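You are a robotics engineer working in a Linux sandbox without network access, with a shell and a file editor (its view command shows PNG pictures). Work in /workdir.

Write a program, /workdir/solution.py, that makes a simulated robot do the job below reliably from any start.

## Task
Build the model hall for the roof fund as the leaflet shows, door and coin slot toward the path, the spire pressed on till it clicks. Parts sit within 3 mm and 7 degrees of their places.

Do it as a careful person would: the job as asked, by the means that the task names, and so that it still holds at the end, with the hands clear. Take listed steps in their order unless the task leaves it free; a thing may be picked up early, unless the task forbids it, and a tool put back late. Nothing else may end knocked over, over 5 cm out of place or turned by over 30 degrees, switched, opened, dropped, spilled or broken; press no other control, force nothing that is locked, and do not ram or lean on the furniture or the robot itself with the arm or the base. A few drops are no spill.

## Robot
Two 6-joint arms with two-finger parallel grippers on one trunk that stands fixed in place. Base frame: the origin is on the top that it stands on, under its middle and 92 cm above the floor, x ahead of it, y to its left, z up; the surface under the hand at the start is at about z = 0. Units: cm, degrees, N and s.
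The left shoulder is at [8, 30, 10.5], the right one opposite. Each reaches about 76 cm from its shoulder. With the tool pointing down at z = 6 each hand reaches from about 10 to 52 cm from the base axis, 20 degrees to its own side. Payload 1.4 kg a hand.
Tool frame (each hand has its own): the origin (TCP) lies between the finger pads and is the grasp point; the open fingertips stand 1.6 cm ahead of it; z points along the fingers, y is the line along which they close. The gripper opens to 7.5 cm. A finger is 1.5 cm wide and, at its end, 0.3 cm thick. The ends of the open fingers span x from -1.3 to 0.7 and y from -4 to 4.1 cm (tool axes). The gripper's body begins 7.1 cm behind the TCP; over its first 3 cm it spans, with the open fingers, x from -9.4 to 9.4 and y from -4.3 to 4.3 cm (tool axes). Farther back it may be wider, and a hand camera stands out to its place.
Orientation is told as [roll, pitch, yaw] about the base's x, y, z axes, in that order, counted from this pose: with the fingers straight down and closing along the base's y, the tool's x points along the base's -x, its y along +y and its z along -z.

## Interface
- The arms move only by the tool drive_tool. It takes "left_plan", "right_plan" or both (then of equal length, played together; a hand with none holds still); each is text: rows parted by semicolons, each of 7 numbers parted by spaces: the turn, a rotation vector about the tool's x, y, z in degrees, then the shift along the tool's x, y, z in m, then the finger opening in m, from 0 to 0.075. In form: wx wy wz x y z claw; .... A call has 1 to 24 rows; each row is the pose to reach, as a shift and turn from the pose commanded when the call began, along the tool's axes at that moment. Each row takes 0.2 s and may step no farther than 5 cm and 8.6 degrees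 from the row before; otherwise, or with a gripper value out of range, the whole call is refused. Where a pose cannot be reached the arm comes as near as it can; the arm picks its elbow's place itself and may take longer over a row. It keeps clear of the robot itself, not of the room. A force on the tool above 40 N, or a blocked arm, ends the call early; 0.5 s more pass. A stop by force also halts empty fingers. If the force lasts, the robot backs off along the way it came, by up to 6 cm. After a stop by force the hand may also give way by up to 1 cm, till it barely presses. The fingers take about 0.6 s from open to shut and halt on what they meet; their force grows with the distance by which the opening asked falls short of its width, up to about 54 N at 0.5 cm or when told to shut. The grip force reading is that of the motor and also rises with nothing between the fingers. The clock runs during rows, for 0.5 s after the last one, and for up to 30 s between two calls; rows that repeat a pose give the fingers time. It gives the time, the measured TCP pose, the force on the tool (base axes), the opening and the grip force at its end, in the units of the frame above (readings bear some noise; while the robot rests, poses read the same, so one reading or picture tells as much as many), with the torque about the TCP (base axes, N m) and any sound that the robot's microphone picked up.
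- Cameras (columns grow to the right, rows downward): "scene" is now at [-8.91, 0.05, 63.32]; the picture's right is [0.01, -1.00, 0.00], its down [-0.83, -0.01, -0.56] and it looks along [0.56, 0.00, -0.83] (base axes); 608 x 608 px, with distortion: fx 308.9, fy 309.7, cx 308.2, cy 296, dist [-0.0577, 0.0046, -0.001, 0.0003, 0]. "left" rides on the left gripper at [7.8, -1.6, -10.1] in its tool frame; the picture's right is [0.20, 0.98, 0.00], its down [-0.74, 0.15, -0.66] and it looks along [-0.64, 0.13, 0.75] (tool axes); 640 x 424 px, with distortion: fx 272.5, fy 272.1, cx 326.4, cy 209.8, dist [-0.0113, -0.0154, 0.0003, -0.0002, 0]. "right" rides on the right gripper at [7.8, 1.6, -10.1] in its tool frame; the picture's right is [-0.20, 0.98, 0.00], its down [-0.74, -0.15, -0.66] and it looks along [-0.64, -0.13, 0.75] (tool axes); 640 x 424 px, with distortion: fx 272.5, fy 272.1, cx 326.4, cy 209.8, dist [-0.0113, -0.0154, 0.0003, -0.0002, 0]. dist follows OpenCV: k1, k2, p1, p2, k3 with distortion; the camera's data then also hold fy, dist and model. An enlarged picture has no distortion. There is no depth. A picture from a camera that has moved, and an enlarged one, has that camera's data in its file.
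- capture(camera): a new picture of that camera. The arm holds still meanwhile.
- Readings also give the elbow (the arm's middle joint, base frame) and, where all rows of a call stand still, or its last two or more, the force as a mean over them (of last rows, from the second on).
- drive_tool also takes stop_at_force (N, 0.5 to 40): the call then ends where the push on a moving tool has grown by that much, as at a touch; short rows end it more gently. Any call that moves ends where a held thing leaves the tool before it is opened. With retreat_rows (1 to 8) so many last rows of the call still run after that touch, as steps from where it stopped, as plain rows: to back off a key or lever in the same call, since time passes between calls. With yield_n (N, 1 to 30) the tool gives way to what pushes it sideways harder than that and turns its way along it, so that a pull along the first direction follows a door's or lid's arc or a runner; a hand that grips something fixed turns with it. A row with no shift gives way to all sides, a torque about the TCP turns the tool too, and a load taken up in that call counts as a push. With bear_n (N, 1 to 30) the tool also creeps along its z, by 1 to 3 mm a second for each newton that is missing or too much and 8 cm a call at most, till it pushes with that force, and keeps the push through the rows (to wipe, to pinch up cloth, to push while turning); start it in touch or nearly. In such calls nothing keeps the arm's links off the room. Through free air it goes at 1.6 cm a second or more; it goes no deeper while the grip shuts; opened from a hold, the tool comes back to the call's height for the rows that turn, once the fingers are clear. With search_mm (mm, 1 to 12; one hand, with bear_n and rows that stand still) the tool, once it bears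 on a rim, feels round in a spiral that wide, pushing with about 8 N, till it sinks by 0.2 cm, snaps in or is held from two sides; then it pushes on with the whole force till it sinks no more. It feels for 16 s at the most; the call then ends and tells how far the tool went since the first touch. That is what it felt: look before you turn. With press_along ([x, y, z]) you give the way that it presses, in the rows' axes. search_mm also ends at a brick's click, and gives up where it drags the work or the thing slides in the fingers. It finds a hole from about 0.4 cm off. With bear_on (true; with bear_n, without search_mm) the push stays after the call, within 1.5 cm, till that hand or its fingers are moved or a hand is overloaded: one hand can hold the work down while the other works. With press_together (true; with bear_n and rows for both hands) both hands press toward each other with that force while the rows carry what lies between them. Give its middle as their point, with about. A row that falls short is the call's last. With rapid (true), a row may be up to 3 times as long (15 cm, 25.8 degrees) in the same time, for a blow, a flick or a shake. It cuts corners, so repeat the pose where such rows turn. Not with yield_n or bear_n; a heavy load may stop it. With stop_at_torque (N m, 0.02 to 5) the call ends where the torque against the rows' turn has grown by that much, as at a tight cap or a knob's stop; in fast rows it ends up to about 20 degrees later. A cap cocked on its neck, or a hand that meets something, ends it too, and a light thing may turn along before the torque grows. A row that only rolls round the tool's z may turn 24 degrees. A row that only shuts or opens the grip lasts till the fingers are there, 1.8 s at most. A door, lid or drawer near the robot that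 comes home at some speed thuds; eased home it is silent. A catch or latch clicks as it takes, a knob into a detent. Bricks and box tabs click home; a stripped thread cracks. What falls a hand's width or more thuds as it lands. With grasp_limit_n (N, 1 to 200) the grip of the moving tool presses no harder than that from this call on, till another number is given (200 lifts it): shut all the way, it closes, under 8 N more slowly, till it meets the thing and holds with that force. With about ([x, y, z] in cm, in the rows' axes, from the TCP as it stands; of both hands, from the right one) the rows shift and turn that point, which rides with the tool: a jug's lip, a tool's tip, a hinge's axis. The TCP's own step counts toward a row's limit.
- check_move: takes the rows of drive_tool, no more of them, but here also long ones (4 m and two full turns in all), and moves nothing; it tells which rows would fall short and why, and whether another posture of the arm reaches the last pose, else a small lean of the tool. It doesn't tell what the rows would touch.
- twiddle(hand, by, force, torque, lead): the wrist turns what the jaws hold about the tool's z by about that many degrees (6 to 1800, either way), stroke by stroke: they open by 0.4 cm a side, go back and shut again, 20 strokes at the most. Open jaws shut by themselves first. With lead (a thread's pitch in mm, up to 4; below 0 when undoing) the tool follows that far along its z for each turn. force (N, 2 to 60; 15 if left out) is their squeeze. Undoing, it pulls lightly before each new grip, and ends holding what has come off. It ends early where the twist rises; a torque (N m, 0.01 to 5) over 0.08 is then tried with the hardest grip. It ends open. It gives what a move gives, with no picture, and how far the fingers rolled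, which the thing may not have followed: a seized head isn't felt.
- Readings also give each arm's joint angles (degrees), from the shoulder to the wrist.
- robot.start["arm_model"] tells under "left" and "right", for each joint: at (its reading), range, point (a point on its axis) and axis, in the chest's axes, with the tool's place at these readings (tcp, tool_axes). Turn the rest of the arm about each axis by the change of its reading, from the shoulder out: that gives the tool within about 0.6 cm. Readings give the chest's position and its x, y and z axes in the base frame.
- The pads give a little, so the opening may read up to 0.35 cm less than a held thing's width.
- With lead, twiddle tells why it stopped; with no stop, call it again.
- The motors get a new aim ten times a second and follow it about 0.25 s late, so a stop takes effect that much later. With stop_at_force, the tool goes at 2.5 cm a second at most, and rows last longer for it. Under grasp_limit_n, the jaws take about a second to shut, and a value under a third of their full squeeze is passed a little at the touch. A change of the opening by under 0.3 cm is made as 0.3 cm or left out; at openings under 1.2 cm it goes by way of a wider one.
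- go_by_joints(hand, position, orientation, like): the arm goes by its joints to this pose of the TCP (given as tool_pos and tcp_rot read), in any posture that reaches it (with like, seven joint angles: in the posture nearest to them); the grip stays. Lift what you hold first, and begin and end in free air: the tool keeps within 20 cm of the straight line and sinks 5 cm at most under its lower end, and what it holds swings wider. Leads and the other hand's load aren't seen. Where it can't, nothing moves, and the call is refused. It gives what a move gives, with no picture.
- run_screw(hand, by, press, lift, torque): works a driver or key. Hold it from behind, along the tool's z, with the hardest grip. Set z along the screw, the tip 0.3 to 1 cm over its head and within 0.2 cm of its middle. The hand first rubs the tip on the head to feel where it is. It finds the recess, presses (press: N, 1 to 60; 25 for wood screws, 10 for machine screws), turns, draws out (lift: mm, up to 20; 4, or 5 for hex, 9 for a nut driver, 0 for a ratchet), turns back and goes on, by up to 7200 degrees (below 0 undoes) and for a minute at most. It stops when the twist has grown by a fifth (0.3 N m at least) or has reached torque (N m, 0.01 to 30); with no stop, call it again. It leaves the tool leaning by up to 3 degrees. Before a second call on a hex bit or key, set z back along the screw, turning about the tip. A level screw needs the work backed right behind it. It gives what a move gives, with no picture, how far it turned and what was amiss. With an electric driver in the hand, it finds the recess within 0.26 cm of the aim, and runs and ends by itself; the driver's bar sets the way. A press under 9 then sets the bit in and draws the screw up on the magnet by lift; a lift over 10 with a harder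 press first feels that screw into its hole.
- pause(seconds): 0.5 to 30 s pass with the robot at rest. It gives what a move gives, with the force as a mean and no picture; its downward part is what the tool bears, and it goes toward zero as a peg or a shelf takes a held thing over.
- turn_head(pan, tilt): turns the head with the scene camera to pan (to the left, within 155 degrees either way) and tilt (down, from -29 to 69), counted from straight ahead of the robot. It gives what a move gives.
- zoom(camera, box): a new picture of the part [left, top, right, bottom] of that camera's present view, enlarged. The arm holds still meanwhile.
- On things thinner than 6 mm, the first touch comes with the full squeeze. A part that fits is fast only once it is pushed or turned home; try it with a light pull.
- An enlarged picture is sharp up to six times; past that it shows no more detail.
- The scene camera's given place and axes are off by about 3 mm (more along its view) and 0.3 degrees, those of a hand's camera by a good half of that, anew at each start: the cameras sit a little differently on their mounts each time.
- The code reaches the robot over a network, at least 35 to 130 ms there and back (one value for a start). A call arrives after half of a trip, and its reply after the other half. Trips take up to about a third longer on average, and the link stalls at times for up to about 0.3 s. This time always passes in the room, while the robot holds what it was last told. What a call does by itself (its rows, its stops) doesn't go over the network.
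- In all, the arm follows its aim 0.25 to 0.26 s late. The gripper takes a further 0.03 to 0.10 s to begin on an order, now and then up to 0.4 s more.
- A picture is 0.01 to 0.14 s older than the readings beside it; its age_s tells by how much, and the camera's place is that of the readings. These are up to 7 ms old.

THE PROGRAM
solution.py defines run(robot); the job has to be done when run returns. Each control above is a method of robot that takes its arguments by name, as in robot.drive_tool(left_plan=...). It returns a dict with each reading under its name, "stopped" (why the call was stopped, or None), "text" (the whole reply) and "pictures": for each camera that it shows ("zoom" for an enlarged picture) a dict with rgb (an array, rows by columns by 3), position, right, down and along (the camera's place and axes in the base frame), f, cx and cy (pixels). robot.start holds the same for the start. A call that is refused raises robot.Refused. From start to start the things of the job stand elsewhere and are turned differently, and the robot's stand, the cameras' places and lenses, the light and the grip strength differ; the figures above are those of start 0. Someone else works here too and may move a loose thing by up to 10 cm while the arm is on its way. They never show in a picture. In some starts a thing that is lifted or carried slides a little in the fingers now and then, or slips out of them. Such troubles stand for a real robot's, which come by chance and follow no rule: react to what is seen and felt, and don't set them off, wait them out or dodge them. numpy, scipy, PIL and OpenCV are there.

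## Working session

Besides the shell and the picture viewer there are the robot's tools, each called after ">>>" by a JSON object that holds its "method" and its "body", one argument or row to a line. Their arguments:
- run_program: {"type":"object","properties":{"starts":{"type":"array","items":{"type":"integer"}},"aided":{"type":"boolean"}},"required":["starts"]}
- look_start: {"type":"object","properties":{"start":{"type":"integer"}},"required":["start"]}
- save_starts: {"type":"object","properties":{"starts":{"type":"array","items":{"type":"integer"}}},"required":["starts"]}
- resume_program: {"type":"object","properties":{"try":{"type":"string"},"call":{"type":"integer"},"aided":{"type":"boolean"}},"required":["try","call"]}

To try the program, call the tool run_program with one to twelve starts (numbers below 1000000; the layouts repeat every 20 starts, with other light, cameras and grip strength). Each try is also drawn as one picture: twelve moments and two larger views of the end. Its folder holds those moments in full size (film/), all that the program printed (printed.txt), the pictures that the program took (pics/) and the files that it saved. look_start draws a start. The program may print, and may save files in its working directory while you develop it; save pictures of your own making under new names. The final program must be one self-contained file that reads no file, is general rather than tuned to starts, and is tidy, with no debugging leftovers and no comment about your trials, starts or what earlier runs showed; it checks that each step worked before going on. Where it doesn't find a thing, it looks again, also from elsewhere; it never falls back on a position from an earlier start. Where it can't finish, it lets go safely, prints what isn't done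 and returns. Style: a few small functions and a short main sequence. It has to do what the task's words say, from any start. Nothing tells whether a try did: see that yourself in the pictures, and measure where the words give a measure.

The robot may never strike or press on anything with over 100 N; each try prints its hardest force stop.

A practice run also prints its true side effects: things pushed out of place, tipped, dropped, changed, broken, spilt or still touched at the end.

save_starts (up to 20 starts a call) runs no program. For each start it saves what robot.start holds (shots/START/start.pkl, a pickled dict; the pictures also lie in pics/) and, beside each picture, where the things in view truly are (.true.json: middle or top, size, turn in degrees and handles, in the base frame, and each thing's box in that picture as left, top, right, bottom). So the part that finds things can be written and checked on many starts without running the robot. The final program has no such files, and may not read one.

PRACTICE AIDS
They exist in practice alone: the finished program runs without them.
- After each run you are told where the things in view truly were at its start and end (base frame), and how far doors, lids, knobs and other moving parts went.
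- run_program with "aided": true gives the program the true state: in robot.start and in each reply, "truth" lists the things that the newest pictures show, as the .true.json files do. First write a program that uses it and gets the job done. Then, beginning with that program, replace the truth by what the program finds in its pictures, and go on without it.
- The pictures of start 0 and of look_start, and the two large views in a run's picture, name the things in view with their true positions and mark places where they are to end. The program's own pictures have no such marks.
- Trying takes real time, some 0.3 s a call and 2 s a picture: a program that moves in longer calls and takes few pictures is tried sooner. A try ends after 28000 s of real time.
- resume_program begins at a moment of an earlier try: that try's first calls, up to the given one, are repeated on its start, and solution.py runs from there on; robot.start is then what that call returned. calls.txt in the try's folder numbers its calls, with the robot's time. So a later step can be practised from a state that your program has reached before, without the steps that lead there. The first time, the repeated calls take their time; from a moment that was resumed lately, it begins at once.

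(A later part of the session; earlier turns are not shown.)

View /workdir/pics/m.png

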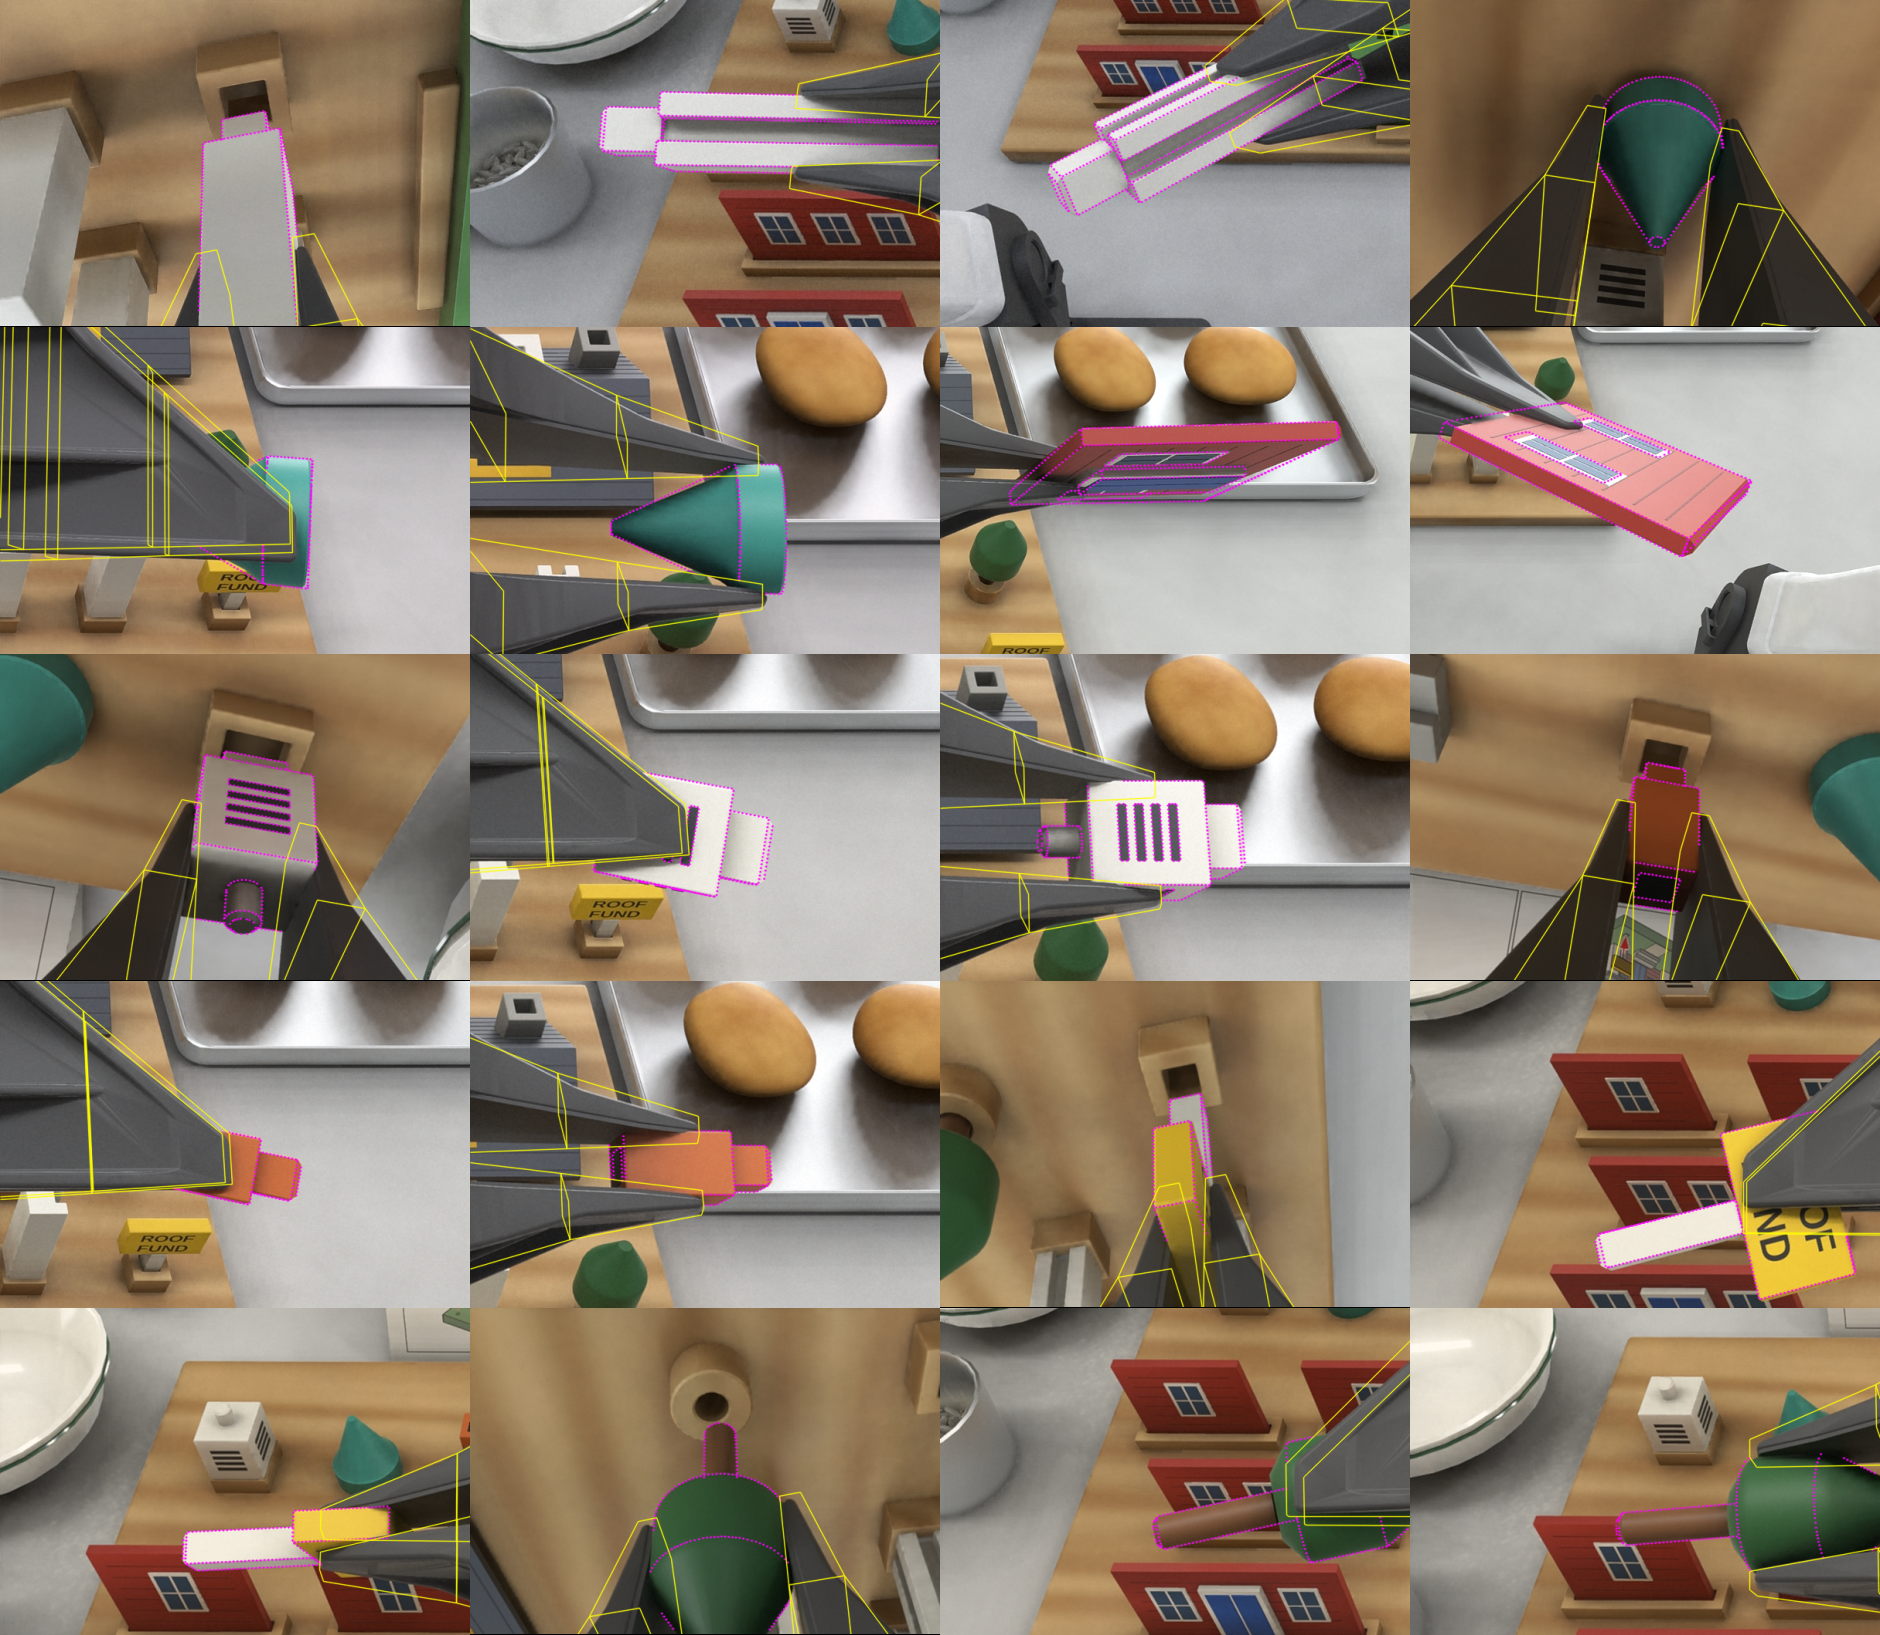

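```bash
cd /workdir && wc -l src/*.py && cat src/a_base.py src/b_shape.py src/c_parts.py
```

```text
   53 src/a_base.py
   90 src/b_shape.py
  113 src/c_parts.py
  188 src/d_vision.py
  155 src/e_arm.py
  124 src/f_find.py
  166 src/g_site.py
   55 src/h_work.py
  944 total
"""Builds the model hall: finds each part, aligns it by the hand camera, and sets it in."""
import itertools

import cv2
import numpy as np
from scipy.spatial import ConvexHull
from scipy.spatial.transform import Rotation

DEG = np.pi / 180
inv = np.linalg.inv
norm = np.linalg.norm
LOG = [] #dev


class Trouble(Exception):
    """A step that did not work."""


# ---------------------------------------------------------------- poses (4 x 4, cm)

def frame(place=(0, 0, 0), turn=np.eye(3)):
    pose = np.eye(4)
    pose[:3, :3], pose[:3, 3] = turn, place
    return pose


def rot(vector):
    return cv2.Rodrigues(np.array(vector, float))[0]


def upright(x, y, z, yaw=0.0):
    return frame((x, y, z), rot((0, 0, yaw * DEG)))


def apply(pose, points):
    return np.asarray(points, float) @ pose[:3, :3].T + pose[:3, 3]


def twist(step, centre):
    """The motion that turns by step[3:] about centre and shifts by step[:3]."""
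    turn = rot(step[3:])
    return frame(centre - turn @ centre + step[:3], turn)


def offset(pose, goal):
    """Shift and rotation vector, in base axes, that lead from pose to goal."""
    turn = Rotation.from_matrix(goal[:3, :3] @ pose[:3, :3].T).as_rotvec()
    return np.concatenate([goal[:3, 3] - pose[:3, 3], turn])


def unit(vectors):
    return vectors / np.maximum(norm(vectors, axis=-1, keepdims=True), 1e-9)


# ---------------------------------------------------------------- shapes

def rect(x, y, along_x, along_y):
    return [(x + i * along_x / 2, y + j * along_y / 2) for i, j in ((-1, -1), (1, -1), (1, 1), (-1, 1))]


def circle(x, y, radius, sides=20):
    return [(x + radius * np.cos(a), y + radius * np.sin(a)) for a in np.arange(sides) * 2 * np.pi / sides]


def level(outline, z):
    return [(x, y, z) for x, y in outline]


class Shape:
    """Edges to look for in pictures, and convex solids that hide things and stand in the way."""

    def __init__(self, sunk=0.0):
        self.edges, self.solids, self.cones, self.corners = [], [], [], []
        self.sunk = sunk

    def loop(self, points):
        self.edges += list(zip(points, points[1:] + points[:1]))
        return self

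    def solid(self, points):
        self.solids.append(np.unique(ConvexHull(points).equations.round(5), axis=0))
        self.corners.append(np.array(points, float))
        return self

    def cage(self, one, other):
        self.edges += list(zip(one, other))
        return self.loop(one).loop(other)

    def block(self, one, other):
        return self.cage(one, other).solid(one + other)

    def box(self, outline, low, high):
        return self.block(level(outline, low), level(outline, high))

    def peg(self, along_x, along_y, height, chamfer=0.1):
        """A box on the foot, with its lower edges cut."""
        tip, full = level(rect(0, 0, along_x - 2 * chamfer, along_y - 2 * chamfer), 0), rect(0, 0, along_x, along_y)
        return self.loop(tip).cage(level(full, chamfer), level(full, height)).solid(tip + level(full, chamfer) + level(full, height))

    def lathe(self, profile):
        """A round body from (radius, height) pairs."""
        for radius, z in profile:
            self.loop(level(circle(0, 0, radius * 1.004, 28), z))
        for (r0, z0), (r1, z1) in zip(profile, profile[1:]):
            self.cones.append((r0, z0, r1, z1))
            self.solid(level(circle(0, 0, r0, 14), z0) + level(circle(0, 0, r1, 14), z1))
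        return self

    def lines(self, eye):
        """The edges, with the outlines that round bodies have when seen from eye."""
        lines = list(self.edges)
        for r0, z0, r1, z1 in self.cones:
            reach = (r0 + (r1 - r0) * (eye[2] - z0) / (z1 - z0)) / norm(eye[:2])
            for side in (-1, 1):
                a = np.arctan2(eye[1], eye[0]) + side * np.arccos(np.clip(reach, -1, 1))
                tall = abs(reach) < 1
                lines.append([(r * np.cos(a), r * np.sin(a), z) for r, z in ((r0, z0), (r1, z1) if tall else (r0, z0))])
        return np.array(lines, float).reshape(-1, 2, 3)


class Thing:
    def __init__(self, kind, shape, pose):
        self.kind, self.shape, self.pose = kind, shape, pose
        self.held = False


def hidden(points, eye, things):
    """Which points the things hide from the eye."""
    covered = np.zeros(len(points), bool)
    for thing in things:
        back = inv(thing.pose)
        start, end = apply(back, points), apply(back, eye)
        for planes in thing.shape.solids:
            here = start @ planes[:, :3].T + planes[:, 3] + 0.012
            there = planes[:, :3] @ end + planes[:, 3] + 0.012
            near = np.flatnonzero(~((here > 0) & (there > 0)).any(1))
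            here = here[near]
            cross = here / np.where(here == there, 1e-9, here - there)
            enter = np.where(here > 0, cross, 0).max(1)
            leave = np.where(there > 0, cross, 1).min(1)
            covered[near[leave > enter]] = True
    return covered


# ---------------------------------------------------------------- the kit (cm; z up from each part's foot)

HOUSE_X, POST_X, POST_Y = 2.5, 3.6, 5.5


def plate_shape(hole=1.15, px=3.6, py=5.5, hx=2.5, rx=-3.05, rw=2.45, rl=4.56, sx=-5.6, sy=6.6, sh=0.873, th=0.44, p0=-4.28, p1=-7.73, pw=3.22):
    shape = Shape(sunk=0.8).box(rect(0, 0, 15.6, 18.4), 0, 2)
    for x, y in rect(hx, 0, 2 * px, 2 * py):
        shape.loop(level(rect(x, y, hole, hole), 2))
    for outline in (rect(rx, 0, rw, rl), rect((p0 + p1) / 2, 0, p0 - p1, pw), rect(sx, -sy, sh, sh), circle(sx, sy, th)):
        shape.loop(level(outline, 2))
    return shape


def post_shape(a=0.893, g=0.307, d=0.396, peg=1.1, foot=1.5, top=8.0, c=0.1):
    outline = [(-a, -a), (-g, -a), (-g, -d), (g, -d), (g, -a), (a, -a), (a, -g), (d, -g), (d, g), (a, g), (a, a), (-a, a)]
    shape = Shape(sunk=foot + 0.1).cage(level(outline, foot), level(outline, top)).peg(peg, peg, foot, c)
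    for x0, x1, y0, y1 in ((-a, -g, -a, a), (-a, a, g, a), (-a, d, -d, a), (g, a, -a, -g)):
        shape.solid(list(itertools.product((x0, x1), (y0, y1), (foot, top))))
    return shape


def wall_shape(length, windows, door=False, t=0.49, h=6.49, w0=2.38, w1=5.17, ww=1.81, wx=0.28, dw=2.7, d0=0.95, dh=5.15, dx=0.57, c=0.1, wy=3.0, dl=0.0):
    shape = Shape(sunk=1.0).peg(t, length + dl, h, c)
    for x, y in itertools.product((-wx, wx), windows):
        shape.loop([(x, u, v) for u, v in rect(y * wy, (w0 + w1) / 2, ww, w1 - w0)])
    if door:
        shape.box(rect(-(dx + t / 2) / 2, 0, dx - t / 2, dw), d0, dh)
    return shape


def roof_shape(hw=5.6, hl=7.49, e0=0.8, e1=1.2, ridge=4.79, s=3.39, sh=1.67, top=6.39, cx=2.6, cy=-5.2, c=1.98, ch=1.08, ct=5.2,
               y0=-3.02, y1=-4.4, yl=4.42, px=6.52, py=9.0, pc=0.2):
    gable = [(-hw, e0), (hw, e0), (hw, e1), (0, ridge), (-hw, e1)]
    on_slope = lambda outline: [(x, y, ridge - abs(x) * (ridge - e1) / hw + 0.02) for x, y in outline]
    shape = Shape(sunk=0.5).block(*([(x, y, z) for x, z in gable] for y in (-hl, hl))).peg(px, py, e0, pc)
    for x, y, outer, inner, z in ((0, 0, s, sh, top), (cx, cy, c, ch, ct)):
        foot = rect(x, y, outer, outer)
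        shape.box(foot, 2, z).loop(level(rect(x, y, inner, inner), z))
        shape.loop(on_slope([foot[0], (x, foot[0][1]), foot[1], foot[2], (x, foot[2][1]), foot[3]]))
    return shape.loop(on_slope(rect((y0 + y1) / 2, 0, y0 - y1, yl)))


def tower_shape(a=2.585, foot=1.0, top=3.73, peg=1.6, pin=0.4, tip=4.7, c=0.1, lw=1.4, l0=1.75, lp=0.42, lh=0.2):
    shape = Shape(sunk=foot + 0.1).peg(peg, peg, foot, c).box(rect(0, 0, a, a), foot, top)
    for yaw, k in itertools.product((0, 90, 180, 270), range(4)):
        shape.loop(apply(upright(0, 0, 0, yaw), [(a / 2 + 0.02, y, z) for y, z in rect(0, l0 + k * lp, lw, lh)]).tolist())
    return shape.lathe([(pin, top), (pin, tip - 0.12), (pin - 0.12, tip)])


def chimney_shape(a=1.587, foot=1.0, top=3.57, peg=1.0, flue=0.9, c=0.1):
    shape = Shape(sunk=foot + 0.1).peg(peg, peg, foot, c).box(rect(0, 0, a, a), foot, top)
    return shape.loop(level(rect(0, 0, flue, flue), top))


def step_shape(w=2.2, l=4.4, low=0.97, top=1.52, x=-0.09):
    side = [(-w / 2, 0), (w / 2, 0), (w / 2, top), (x, top), (x, low), (-w / 2, low)]
    shape = Shape().cage(*([(u, y, z) for u, z in side] for y in (-l / 2, l / 2)))
    for x0, z in ((-w / 2, low), (x, top)):
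        shape.solid(list(itertools.product((x0, w / 2), (-l / 2, l / 2), (0, z))))
    return shape


def sign_shape(t=0.8, l=4.0, low=3.2, top=5.32, stem=0.8, c=0.1):
    return Shape(sunk=1.6).peg(stem, stem, low, c).box(rect(0, 0, t, l), low, top)


def tree_shape(stem=0.4, low=3.35, r0=1.5, r1=1.5, mid=5.12, r2=0.3, top=7.16):
    return Shape(sunk=1.6).lathe([(stem - 0.1, 0), (stem, 0.1), (stem, low)]).lathe([(r0, low), (r1, mid), (r2, top)])


def spire_shape(r=1.6, low=1.0, r1=1.6, tip=0.13, top=4.0):
    return Shape().lathe([(r, 0), (r, low)]).lathe([(r1, low), (tip, top)])


# a finger's sections: the place along the tool's z, its ends in x, and its thickness
FINGER = np.array([(-6.8, -9.3, 1.0, 2.4), (-4.7, -6.5, 0.9, 1.7), (-1.5, -3.5, 0.7, 0.8), (1.7, -0.5, 0.5, 0.25)])


def finger_shape(width, grow=0.0):
    shape = Shape()
    for side, k in itertools.product((-1, 1), range(len(FINGER) - 1)):
        shape.solid([(x, side * (width / 2 + y), z + grow) for z, far, near, thick in FINGER[k:k + 2]
                     for x in (far - grow, near + grow) for y in (-grow, thick + grow)])
    return shape.solid(list(itertools.product((-9.3, 1.8), (-5.5, 5.5), (-10, -6.8))))


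class Kind:
    """period: the turn after which the part looks the same; grips: (the fingers' closing direction as a
    turn from the part's y, the width there, the middle of the pads)."""

    def __init__(self, shape, colour, period, grips, lean=0.3):
        self.shape, self.colour, self.period = shape, colour, period
        self.grips = [(turn + half, width, np.array(pad)) for turns, width, pad in grips for turn in turns for half in (0, 180)]
        self.standing = np.array([0.5, 0.5, 0.02, 0.3 * DEG, lean * DEG, 10 * DEG])


ROUND = range(0, 180, 30)
KINDS = {
    "plate": Kind(plate_shape(), "lawn", 360, []),
    "roof": Kind(roof_shape(), "slate", 360, [([90], 3.4, (0, 0, 5.3)), ([0], 3.4, (0, 0, 6.1))]),
    "long wall": Kind(wall_shape(10.1, (-1, 0, 1), wy=2.85), "red", 180, [([90], 0.5, (0, 0, 5.4))], lean=2),
    "door wall": Kind(wall_shape(10.1, (-1, 1), True, wy=3.0), "red", 360, [([90], 0.5, (0, 0, 6.1))], lean=3),
    "short wall": Kind(wall_shape(6.3, (0,)), "red", 180, [([90], 0.5, (0, 0, 5.4))], lean=2),
    "post": Kind(post_shape(), "white", 360, [([0, 90], 1.8, (0, 0, 5.6))]),
    "tower": Kind(tower_shape(), "white", 90, [([0, 90], 2.6, (0, 0, 2.8))]),
    "step": Kind(step_shape(), "grey", 360, [([0], 4.4, (0.25, 0, 1.7))]),
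    "chimney": Kind(chimney_shape(), "orange", 90, [([0, 90], 1.6, (0, 0, 2.8))]),
    "spire": Kind(spire_shape(), "teal", 1, [(ROUND, 3.2, (0, 0, 1.3))]),
    "tree": Kind(tree_shape(), "leaf", 1, [(ROUND, 3.0, (0, 0, 4.5))]),
    "sign": Kind(sign_shape(), "yellow", 180, [([0], 4.0, (0, 0, 4.5)), ([90], 0.8, (0, 0, 4.5))]),
}
```

```bash
cd /workdir && cat src/d_vision.py src/e_arm.py
```

```text
# ---------------------------------------------------------------- fitting shapes to pictures

class View:
    """A picture without distortion, and the pose of its camera."""

    def __init__(self, picture):
        self.f, self.centre = picture["f"], np.array([picture["cx"], picture["cy"]]) - 0.5
        self.rgb = np.ascontiguousarray(picture["rgb"], np.uint8)
        self.size = np.array(self.rgb.shape[1::-1])
        if picture.get("dist") is not None:
            matrix = lambda fy: np.array([[self.f, 0, self.centre[0]], [0, fy, self.centre[1]], [0, 0, 1]])
            maps = cv2.initUndistortRectifyMap(matrix(picture["fy"]), np.array(picture["dist"], float), None,
                                               matrix(self.f), tuple(map(int, self.size)), cv2.CV_32FC1)
            self.rgb = cv2.remap(self.rgb, *maps, cv2.INTER_CUBIC, borderMode=cv2.BORDER_REPLICATE)
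        self.image = cv2.GaussianBlur(self.rgb.astype(np.float32), (0, 0), 0.8)
        self.image *= 130 / self.image.mean()
        axes = np.array([picture["right"], picture["down"], picture["along"]]).T
        self.pose = frame(picture["position"], Rotation.from_matrix(axes).as_matrix())

    def project(self, points):
        local = apply(inv(self.pose), points)
        return self.centre + self.f * local[..., :2] / np.maximum(local[..., 2:], 0.5)

    def shows(self, pixels, margin=3):
        return ((pixels >= margin) & (pixels <= self.size - 1 - margin)).all(-1)

    def ray(self, pixel):
        return self.pose[:3, :3] @ np.r_[(np.asarray(pixel) - self.centre) / self.f, 1]


def read_pixels(image, pixels):
    flat = pixels.reshape(len(pixels), -1, 2).astype(np.float32)
    values = cv2.remap(image, flat[..., 0], flat[..., 1], cv2.INTER_LINEAR, borderMode=cv2.BORDER_REPLICATE)
    return values.reshape(pixels.shape[:-1] + image.shape[2:])


def edge_points(view, things, others, spacing=6):
    """Points on the edges of the things that the view should show, and the edges' directions."""
    eye, points, directions = view.pose[:3, 3], [], []
    for thing in things:
        lines = thing.shape.lines(apply(inv(thing.pose), eye))
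        ends = view.project(apply(thing.pose, lines))
        share = np.minimum(norm(ends[:, 1] - ends[:, 0], axis=1), 900) / spacing
        counts = np.floor(share + np.arange(len(share)) * 0.618 % 1).astype(int)
        line = np.repeat(np.arange(len(lines)), counts)
        part = (np.arange(len(line)) - np.repeat(np.cumsum(counts) - counts, counts) + 0.5) / counts[line]
        run = lines[line, 1] - lines[line, 0]
        local = lines[line, 0] + run * part[:, None]
        keep = view.shows(view.project(apply(thing.pose, local))) & (thing.held | (local[:, 2] >= thing.shape.sunk))
        points.append(apply(thing.pose, local[keep]))
        directions.append(unit(run[keep]) @ thing.pose[:3, :3].T)
    points, directions = np.vstack(points), np.vstack(directions)
    seen = ~hidden(points, eye, set(things) | set(others))
    return points[seen], directions[seen]


def image_normals(view, points, directions):
    pixels = view.project(points)
    tangents = unit(view.project(points + 0.02 * directions) - pixels)
    return pixels, tangents[:, ::-1] * (1, -1)


class Edges:
    """For each edge point, the colour steps that the picture has across it."""

    def __init__(self, view, things, others, reach):
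        self.view = view
        self.points, directions = edge_points(view, things, others)
        self.pixels, self.normals = image_normals(view, self.points, directions)
        self.steps = self.strength = np.zeros((0, 2 * reach + 1))
        if not len(self.points):
            return
        across, along = np.arange(-reach - 2, reach + 3), np.array([-2.0, -1, 0, 1, 2])
        grid = (self.pixels[:, None, None] + across[:, None, None] * self.normals[:, None, None]
                + along[:, None] * (self.normals[:, ::-1] * (1, -1))[:, None, None])
        profile = read_pixels(view.image, grid).mean(2)
        slope = norm(profile[:, 2:] - profile[:, :-2], axis=2) / 2
        before, peak, after = slope[:, :-2], slope[:, 1:-1], slope[:, 2:]
        self.steps = across[2:-2] + (after - before) / np.maximum(2 * (2 * peak - before - after), 1e-6)
        nearby = cv2.dilate(peak, np.ones((1, 9), np.uint8))
        is_step = (peak > before) & (peak >= after) & (peak > 0.35 * nearby)
        self.strength = is_step * np.clip((peak - 2) / 10, 0, 1)

    def errors(self, move, scale):
        """Each point's distance from its likeliest step after the move, and how much that counts."""
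        moved = ((self.view.project(apply(move, self.points)) - self.pixels) * self.normals).sum(1)
        gaps = np.where(self.strength > 0, self.steps - moved[:, None], 0)
        weights = self.strength / (1 + (gaps / scale) ** 2) ** 2
        rows, best = np.arange(len(gaps)), weights.argmax(1)
        return gaps[rows, best], weights[rows, best]

    def jacobian(self, move, centre):
        points = apply(move, self.points)
        local = apply(inv(self.view.pose), points)
        slant = -(self.normals * local[:, :2]).sum(1) / local[:, 2]
        shift = self.view.f / local[:, 2:] * np.c_[self.normals, slant] @ self.view.pose[:3, :3].T
        return np.c_[shift, np.cross(points - centre, shift)]


def fit(views, things, others, about, spread, reaches=(8, 4, 2), moved=np.eye(4)):
    """The rigid motion of the things that lays their edges on those of the pictures.

    spread is the doubt (cm, radians) along the axes of the pose about; moved is a first guess.
    Returns the motion and the share of the edge points that were found."""
    axes = np.kron(np.eye(2), about[:3, :3])
    stiffness = axes @ np.diag(np.asarray(spread, float) ** -2) @ axes.T
    rest = [other for other in others if other not in things]
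    found = 0.0
    for reach in reaches:
        copies = [copy_of(thing, moved @ thing.pose) for thing in things]
        edges, move = [Edges(view, copies, rest, reach + 1) for view in views], np.eye(4)
        for scale in np.geomspace(reach, max(reach / 3, 0.9), 5):
            pose = move @ moved @ about
            matrix, pull = stiffness.copy(), stiffness @ offset(pose, about)
            for one in edges:
                gaps, weights = one.errors(move, scale)
                rows = one.jacobian(move, pose[:3, 3])
                weighted = rows.T * weights / (1.5 * scale) ** 2
                matrix += weighted @ rows
                pull += weighted @ gaps
            move = twist(np.linalg.solve(matrix, pull), pose[:3, 3]) @ move
        moved = move @ moved
        weights = np.concatenate([one.errors(move, 2.0)[1] for one in edges])
        found = (weights > 0.25).sum() / (len(weights) + 5)
    return moved, found


def copy_of(thing, pose):
    copy = Thing(thing.kind, thing.shape, pose)
    copy.held = thing.held
    return copy


def edge_maps(view, blur):
    """For eight directions, how much the picture has an edge with that normal near each pixel."""
    dx, dy = (cv2.Sobel(view.image, cv2.CV_32F, *order, scale=1 / 8) for order in ((1, 0), (0, 1)))
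    xx, yy, xy = (dx * dx).sum(2), (dy * dy).sum(2), (dx * dy).sum(2)
    strength = np.clip((np.sqrt(xx + yy) - 2.5) / 10, 0, 1) / (xx + yy + 1e-3)
    maps = [strength * ((xx - yy) * np.cos(a) + 2 * xy * np.sin(a)) for a in np.arange(8) * np.pi / 4]
    return np.array([cv2.GaussianBlur(np.maximum(m, -0.2).astype(np.float32), (0, 0), blur) for m in maps])


def best_shift(view, maps, points, directions, reach, stride=2):
    """The shift in pixels that lays the edge points best on the edge maps, and its score."""
    pixels, normals = image_normals(view, points, directions)
    bins = np.round(np.arctan2(normals[:, 1], normals[:, 0]) * 8 / np.pi).astype(int) % 8
    shifts = np.arange(-reach, reach + 1, stride)
    columns, rows = (np.clip(np.round(pixels[:, k, None]).astype(int) + shifts, 0, view.size[k] - 1) for k in (0, 1))
    score = maps[bins[:, None, None], rows[:, :, None], columns[:, None, :]].mean(0)
    row, column = np.unravel_index(score.argmax(), score.shape)
    return np.array([shifts[column], shifts[row]]), score[row, column]


def register(view, things, others, doubt):
    """Corrects the camera's pose, which may be off by doubt degrees, by things whose places are known.

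    Returns the share of their edges that were found, or None if too little of them is in view."""
    points, directions = edge_points(view, things, others, spacing=8)
    if len(points) < 20:
        return None
    maps, about, guesses = edge_maps(view, 1.5), view.pose, []
    middle = np.median(points, axis=0)
    axis = unit(middle - about[:3, 3])
    rolls = np.arange(-int(doubt / 2), int(doubt / 2) + 1) * 2 * DEG
    for roll, depth in itertools.product(rolls, (-0.8, 0, 0.8) if doubt > 2 else [0]):
        move = twist(np.r_[axis * depth, axis * roll], middle)
        shift, score = best_shift(view, maps, apply(move, points), directions @ move[:3, :3].T,
                                  int(view.f * doubt * DEG) + 8)
        aside = np.cross(axis, unit(view.ray(view.project(middle) + shift)))
        guesses.append((score, twist(np.r_[0, 0, 0, aside], about[:3, 3]) @ move))
    guesses.sort(key=lambda guess: -guess[0])
    spread = [doubt / 4] * 3 + [doubt * DEG] * 3
    best, found = np.eye(4), -1.0
    for _, guess in guesses[:3]:
        riders = [copy_of(o, o.pose) if o.held else copy_of(o, guess @ o.pose) for o in others if o not in things]
        move, share = fit([view], things, riders, about, spread, (7, 4, 2), guess)
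        if share > found:
            best, found = move, share
    view.pose = inv(best) @ view.pose
    return found


def agreement(views, things, others):
    """How well the pictures show the things' edges where they should be, from 0 to 1."""
    weights = np.concatenate([Edges(view, things, others, 3).errors(np.eye(4), 2.0)[1] for view in views])
    return weights.sum() / (len(weights) + 5)


# ---------------------------------------------------------------- the arms

DOWN = np.diag([-1.0, 1.0, -1.0])
JOINTS = [0, 1, 3, 4, 5, 6]
PLAY = np.array([0.5, 1.3, 1.1, 1.1, 0.7, 0.7]) * DEG  # how far friction lets each joint trail its command
SAG = np.array([0, 0.15, 0.2, 0, 0, 0]) * DEG
SHOULDER = np.eye(6)[1]  # the joint that alone lowers the hand almost straight down
WRIST = np.array([0, 0, 0, 1, 1, 1.0])
PARKED = np.radians([-25, -15, 85, 60, 90, 0])


def tool_turn(yaw, lean):
    """The tool's axes, turned by yaw and with the fingers leaning away from the camera."""
    return rot((0, 0, yaw * DEG)) @ rot((0, -lean * DEG, 0)) @ DOWN


class Arm:
    """One arm: its joints as commanded, as read, and as they truly are (read + error)."""

    def __init__(self, robot, side):
        self.robot, self.side = robot, side
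        model, chest = robot.start["arm_model"][side], np.array(robot.start["chest position"])
        self.home, self.limits = np.radians(model["at"])[JOINTS], np.radians(model["range"])[JOINTS]
        self.pivots, self.axes = np.array(model["point"])[JOINTS] + chest, unit(np.array(model["axis"])[JOINTS])
        self.home_pose = frame(model["tcp"] + chest, Rotation.from_matrix(np.transpose(model["tool_axes"])).as_matrix())
        self.error, self.errors, self.opening = np.zeros(6), [], 7.5
        self.part, self.hold = None, None
        self.note(robot.start)
        self.command = self.joints.copy()
        self.mount = inv(self.forward(self.joints)[0]) @ View(robot.start["pictures"][side]).pose

    def forward(self, joints):
        """The tool's pose and its Jacobian."""
        turn, shift, axes, pivots = np.eye(3), np.zeros(3), np.zeros((6, 3)), np.zeros((6, 3))
        for k, vector in enumerate(self.axes * (joints - self.home)[:, None]):
            axes[k], pivots[k] = turn @ self.axes[k], turn @ self.pivots[k] + shift
            turn = turn @ rot(vector)
            shift = pivots[k] - turn @ self.pivots[k]
        pose = frame(shift, turn) @ self.home_pose
        return pose, np.hstack([np.cross(axes, pose[:3, 3] - pivots), axes]).T

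    def solve(self, goal, joints):
        """The joint angles for a tool pose, or None."""
        for _ in range(16):
            pose, jacobian = self.forward(joints)
            miss = offset(pose, goal)
            if np.abs(miss).max() < 1e-4:
                return joints
            step = np.linalg.lstsq(jacobian, miss, rcond=1e-6)[0]
            joints = joints + step * min(1, 0.5 / np.abs(step).max())
        return None

    def note(self, reply):
        """Takes in the readings; the finer pose reading sharpens those of the joints."""
        value = lambda name: reply[f"{self.side}_{name}"]
        joints = np.radians(value("joint angles"))[JOINTS]
        read = frame(value("tool_pos"), Rotation.from_euler("xyz", value("tcp_rot"), degrees=True).as_matrix() @ DOWN)
        pose, jacobian = self.forward(joints)
        weights = np.repeat([1 / 0.008, 1 / (0.04 * DEG), 1 / (0.04 * DEG)], [3, 3, 6])
        rows, miss = np.r_[jacobian, np.eye(6)], np.r_[offset(pose, read), np.zeros(6)]
        self.joints = joints + np.linalg.lstsq(rows * weights[:, None], miss * weights, rcond=None)[0]
        self.width, self.force, self.reply = value("width"), np.array(value("contact_force")), reply

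    @property
    def pose(self):
        return self.forward(self.joints + self.error)[0]

    def learn(self, camera_pose):
        """Takes the joints' error from where the hand camera truly is."""
        joints = self.solve(camera_pose @ inv(self.mount), self.joints + self.error)
        if joints is not None:
            self.error = joints - self.joints
            self.errors.append((self.joints, self.error))

    def recall(self, joints):
        """Assumes the error that was last seen in a posture like this one."""
        if self.errors:
            self.error = min(self.errors[::-1], key=lambda seen: round(norm(seen[0] - joints) / 0.2))[1]

    def margin(self, joints):
        return min((joints - self.limits[:, 0]).min(), (self.limits[:, 1] - joints).min()) / DEG

    def posture(self, goal):
        """The joint angles, elbow up, that bring the tool to the goal, or None."""
        x, y, _ = goal[:3, 3] - self.pivots[0]
        seed = np.radians([0, 20, 70, 60, 90, 0])
        seed[0] = np.arctan2(y, x) * self.axes[0, 2]
        pose, jacobian = self.forward(seed)
        turn = Rotation.from_matrix(goal[:3, :3] @ pose[:3, :3].T).as_rotvec()
        seed[5] = turn @ jacobian[3:, 5]
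        joints = self.solve(goal, seed)
        return None if joints is None else (joints + np.pi) % (2 * np.pi) - np.pi

    def reach(self, goal):
        """The readings at which the tool truly is at the goal, near its present pose."""
        joints = self.solve(goal, self.joints + self.error)
        if joints is None or self.margin(joints - self.error) < -1:
            raise Trouble("a pose is out of reach")
        return joints - self.error

    def drive(self, path, opening=None, **options):
        """Commands a list of joint angles, with rows put in where a step is long. False if it was stopped."""
        self.opening = self.opening if opening is None else opening
        rows, last = [], self.command
        for joints in np.clip(path, self.limits[:, 0], self.limits[:, 1]):
            step = offset(self.forward(last)[0], self.forward(joints)[0])
            count = int(max(norm(step[:3]) / 3, norm(step[3:]) / (7 * DEG), np.abs(joints - last).max() / (6 * DEG))) + 1
            rows += list(np.linspace(last, joints, count + 1)[1:])
            last = joints
        for first in range(0, len(rows), 24):
            back, plan = inv(self.forward(self.command)[0]), []
            for joints in rows[first:first + 24]:
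                step = offset(np.eye(4), back @ self.forward(joints)[0])
                plan.append(" ".join(f"{v:.6f}" for v in np.r_[step[3:] / DEG, step[:3] / 100, self.opening / 100]))
                self.command = joints
            self.note(self.robot.drive_tool(**{f"{self.side}_plan": ";".join(plan)}, **options))
            LOG.append(("drive", self.side, np.array(rows[first:first + 24]), self.joints, self.width, self.force, self.reply["stopped"], self.reply["text"])) #dev
            if self.reply["stopped"]:
                self.command = self.joints.copy()
                return False
        return True

    def anchor(self, joints):
        """Commands joint angles outright, so that the commanded pose is known exactly."""
        pose = self.forward(joints)[0]
        angles = Rotation.from_matrix(pose[:3, :3] @ DOWN).as_euler("xyz", degrees=True)
        self.note(self.robot.go_by_joints(hand=self.side, position=pose[:3, 3].tolist(), orientation=angles.tolist(),
                                          like=np.insert(joints / DEG, 2, 0).tolist()))
        self.command = joints

    def glide(self, goal, pace=0.4, **options):
        """Goes straight to a tool pose, pace cm a row, leading each joint by its play."""
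        start, step = self.pose, offset(self.pose, goal)
        count = int(max(norm(step[:3]) / pace, norm(step[3:]) / (1.5 * DEG))) + 2
        path = np.array([self.reach(twist(step * share, start[:3, 3]) @ start) for share in np.linspace(0, 1, count)])
        lead = 0.85 * PLAY * np.clip(np.gradient(path, axis=0) * count / (0.15 * DEG), -1, 1)
        return self.drive(list(path + lead - SAG) + [path[-1] + lead[-1] - SAG, path[-1] - SAG], **options)

    def settle(self, joints, which=1.0, size=2.0):
        """Brings the chosen joints to these angles by a dying shake that gets them past their friction."""
        middle = np.where(which, joints - SAG, self.joints - SAG)
        shake = which * PLAY * (1, 1, -1, 1, 1, 1)
        swings = np.linspace(size, 0.8, 8) * (-1) ** np.arange(8)
        return self.drive([middle - swing * shake for swing in np.repeat(np.r_[swings, 0], 2)])

    def dip(self, angle, extra=0.0):
        """Turns the shoulder alone to this reading, and then leans on it by extra; the other joints stay stuck."""
        way, rest = np.sign(angle - self.joints[1]), self.joints - SAG
        count = int(abs(angle + extra - self.joints[1]) / (0.25 * DEG)) + 2
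        turns = np.linspace(0, angle + extra - self.joints[1], count) + way * 0.9 * PLAY[1]
        return self.drive([rest] + [rest + SHOULDER * turn for turn in np.r_[turns, turns[-1]]])

    def grip(self, opening):
        return self.drive([self.command] * 4, opening)
```

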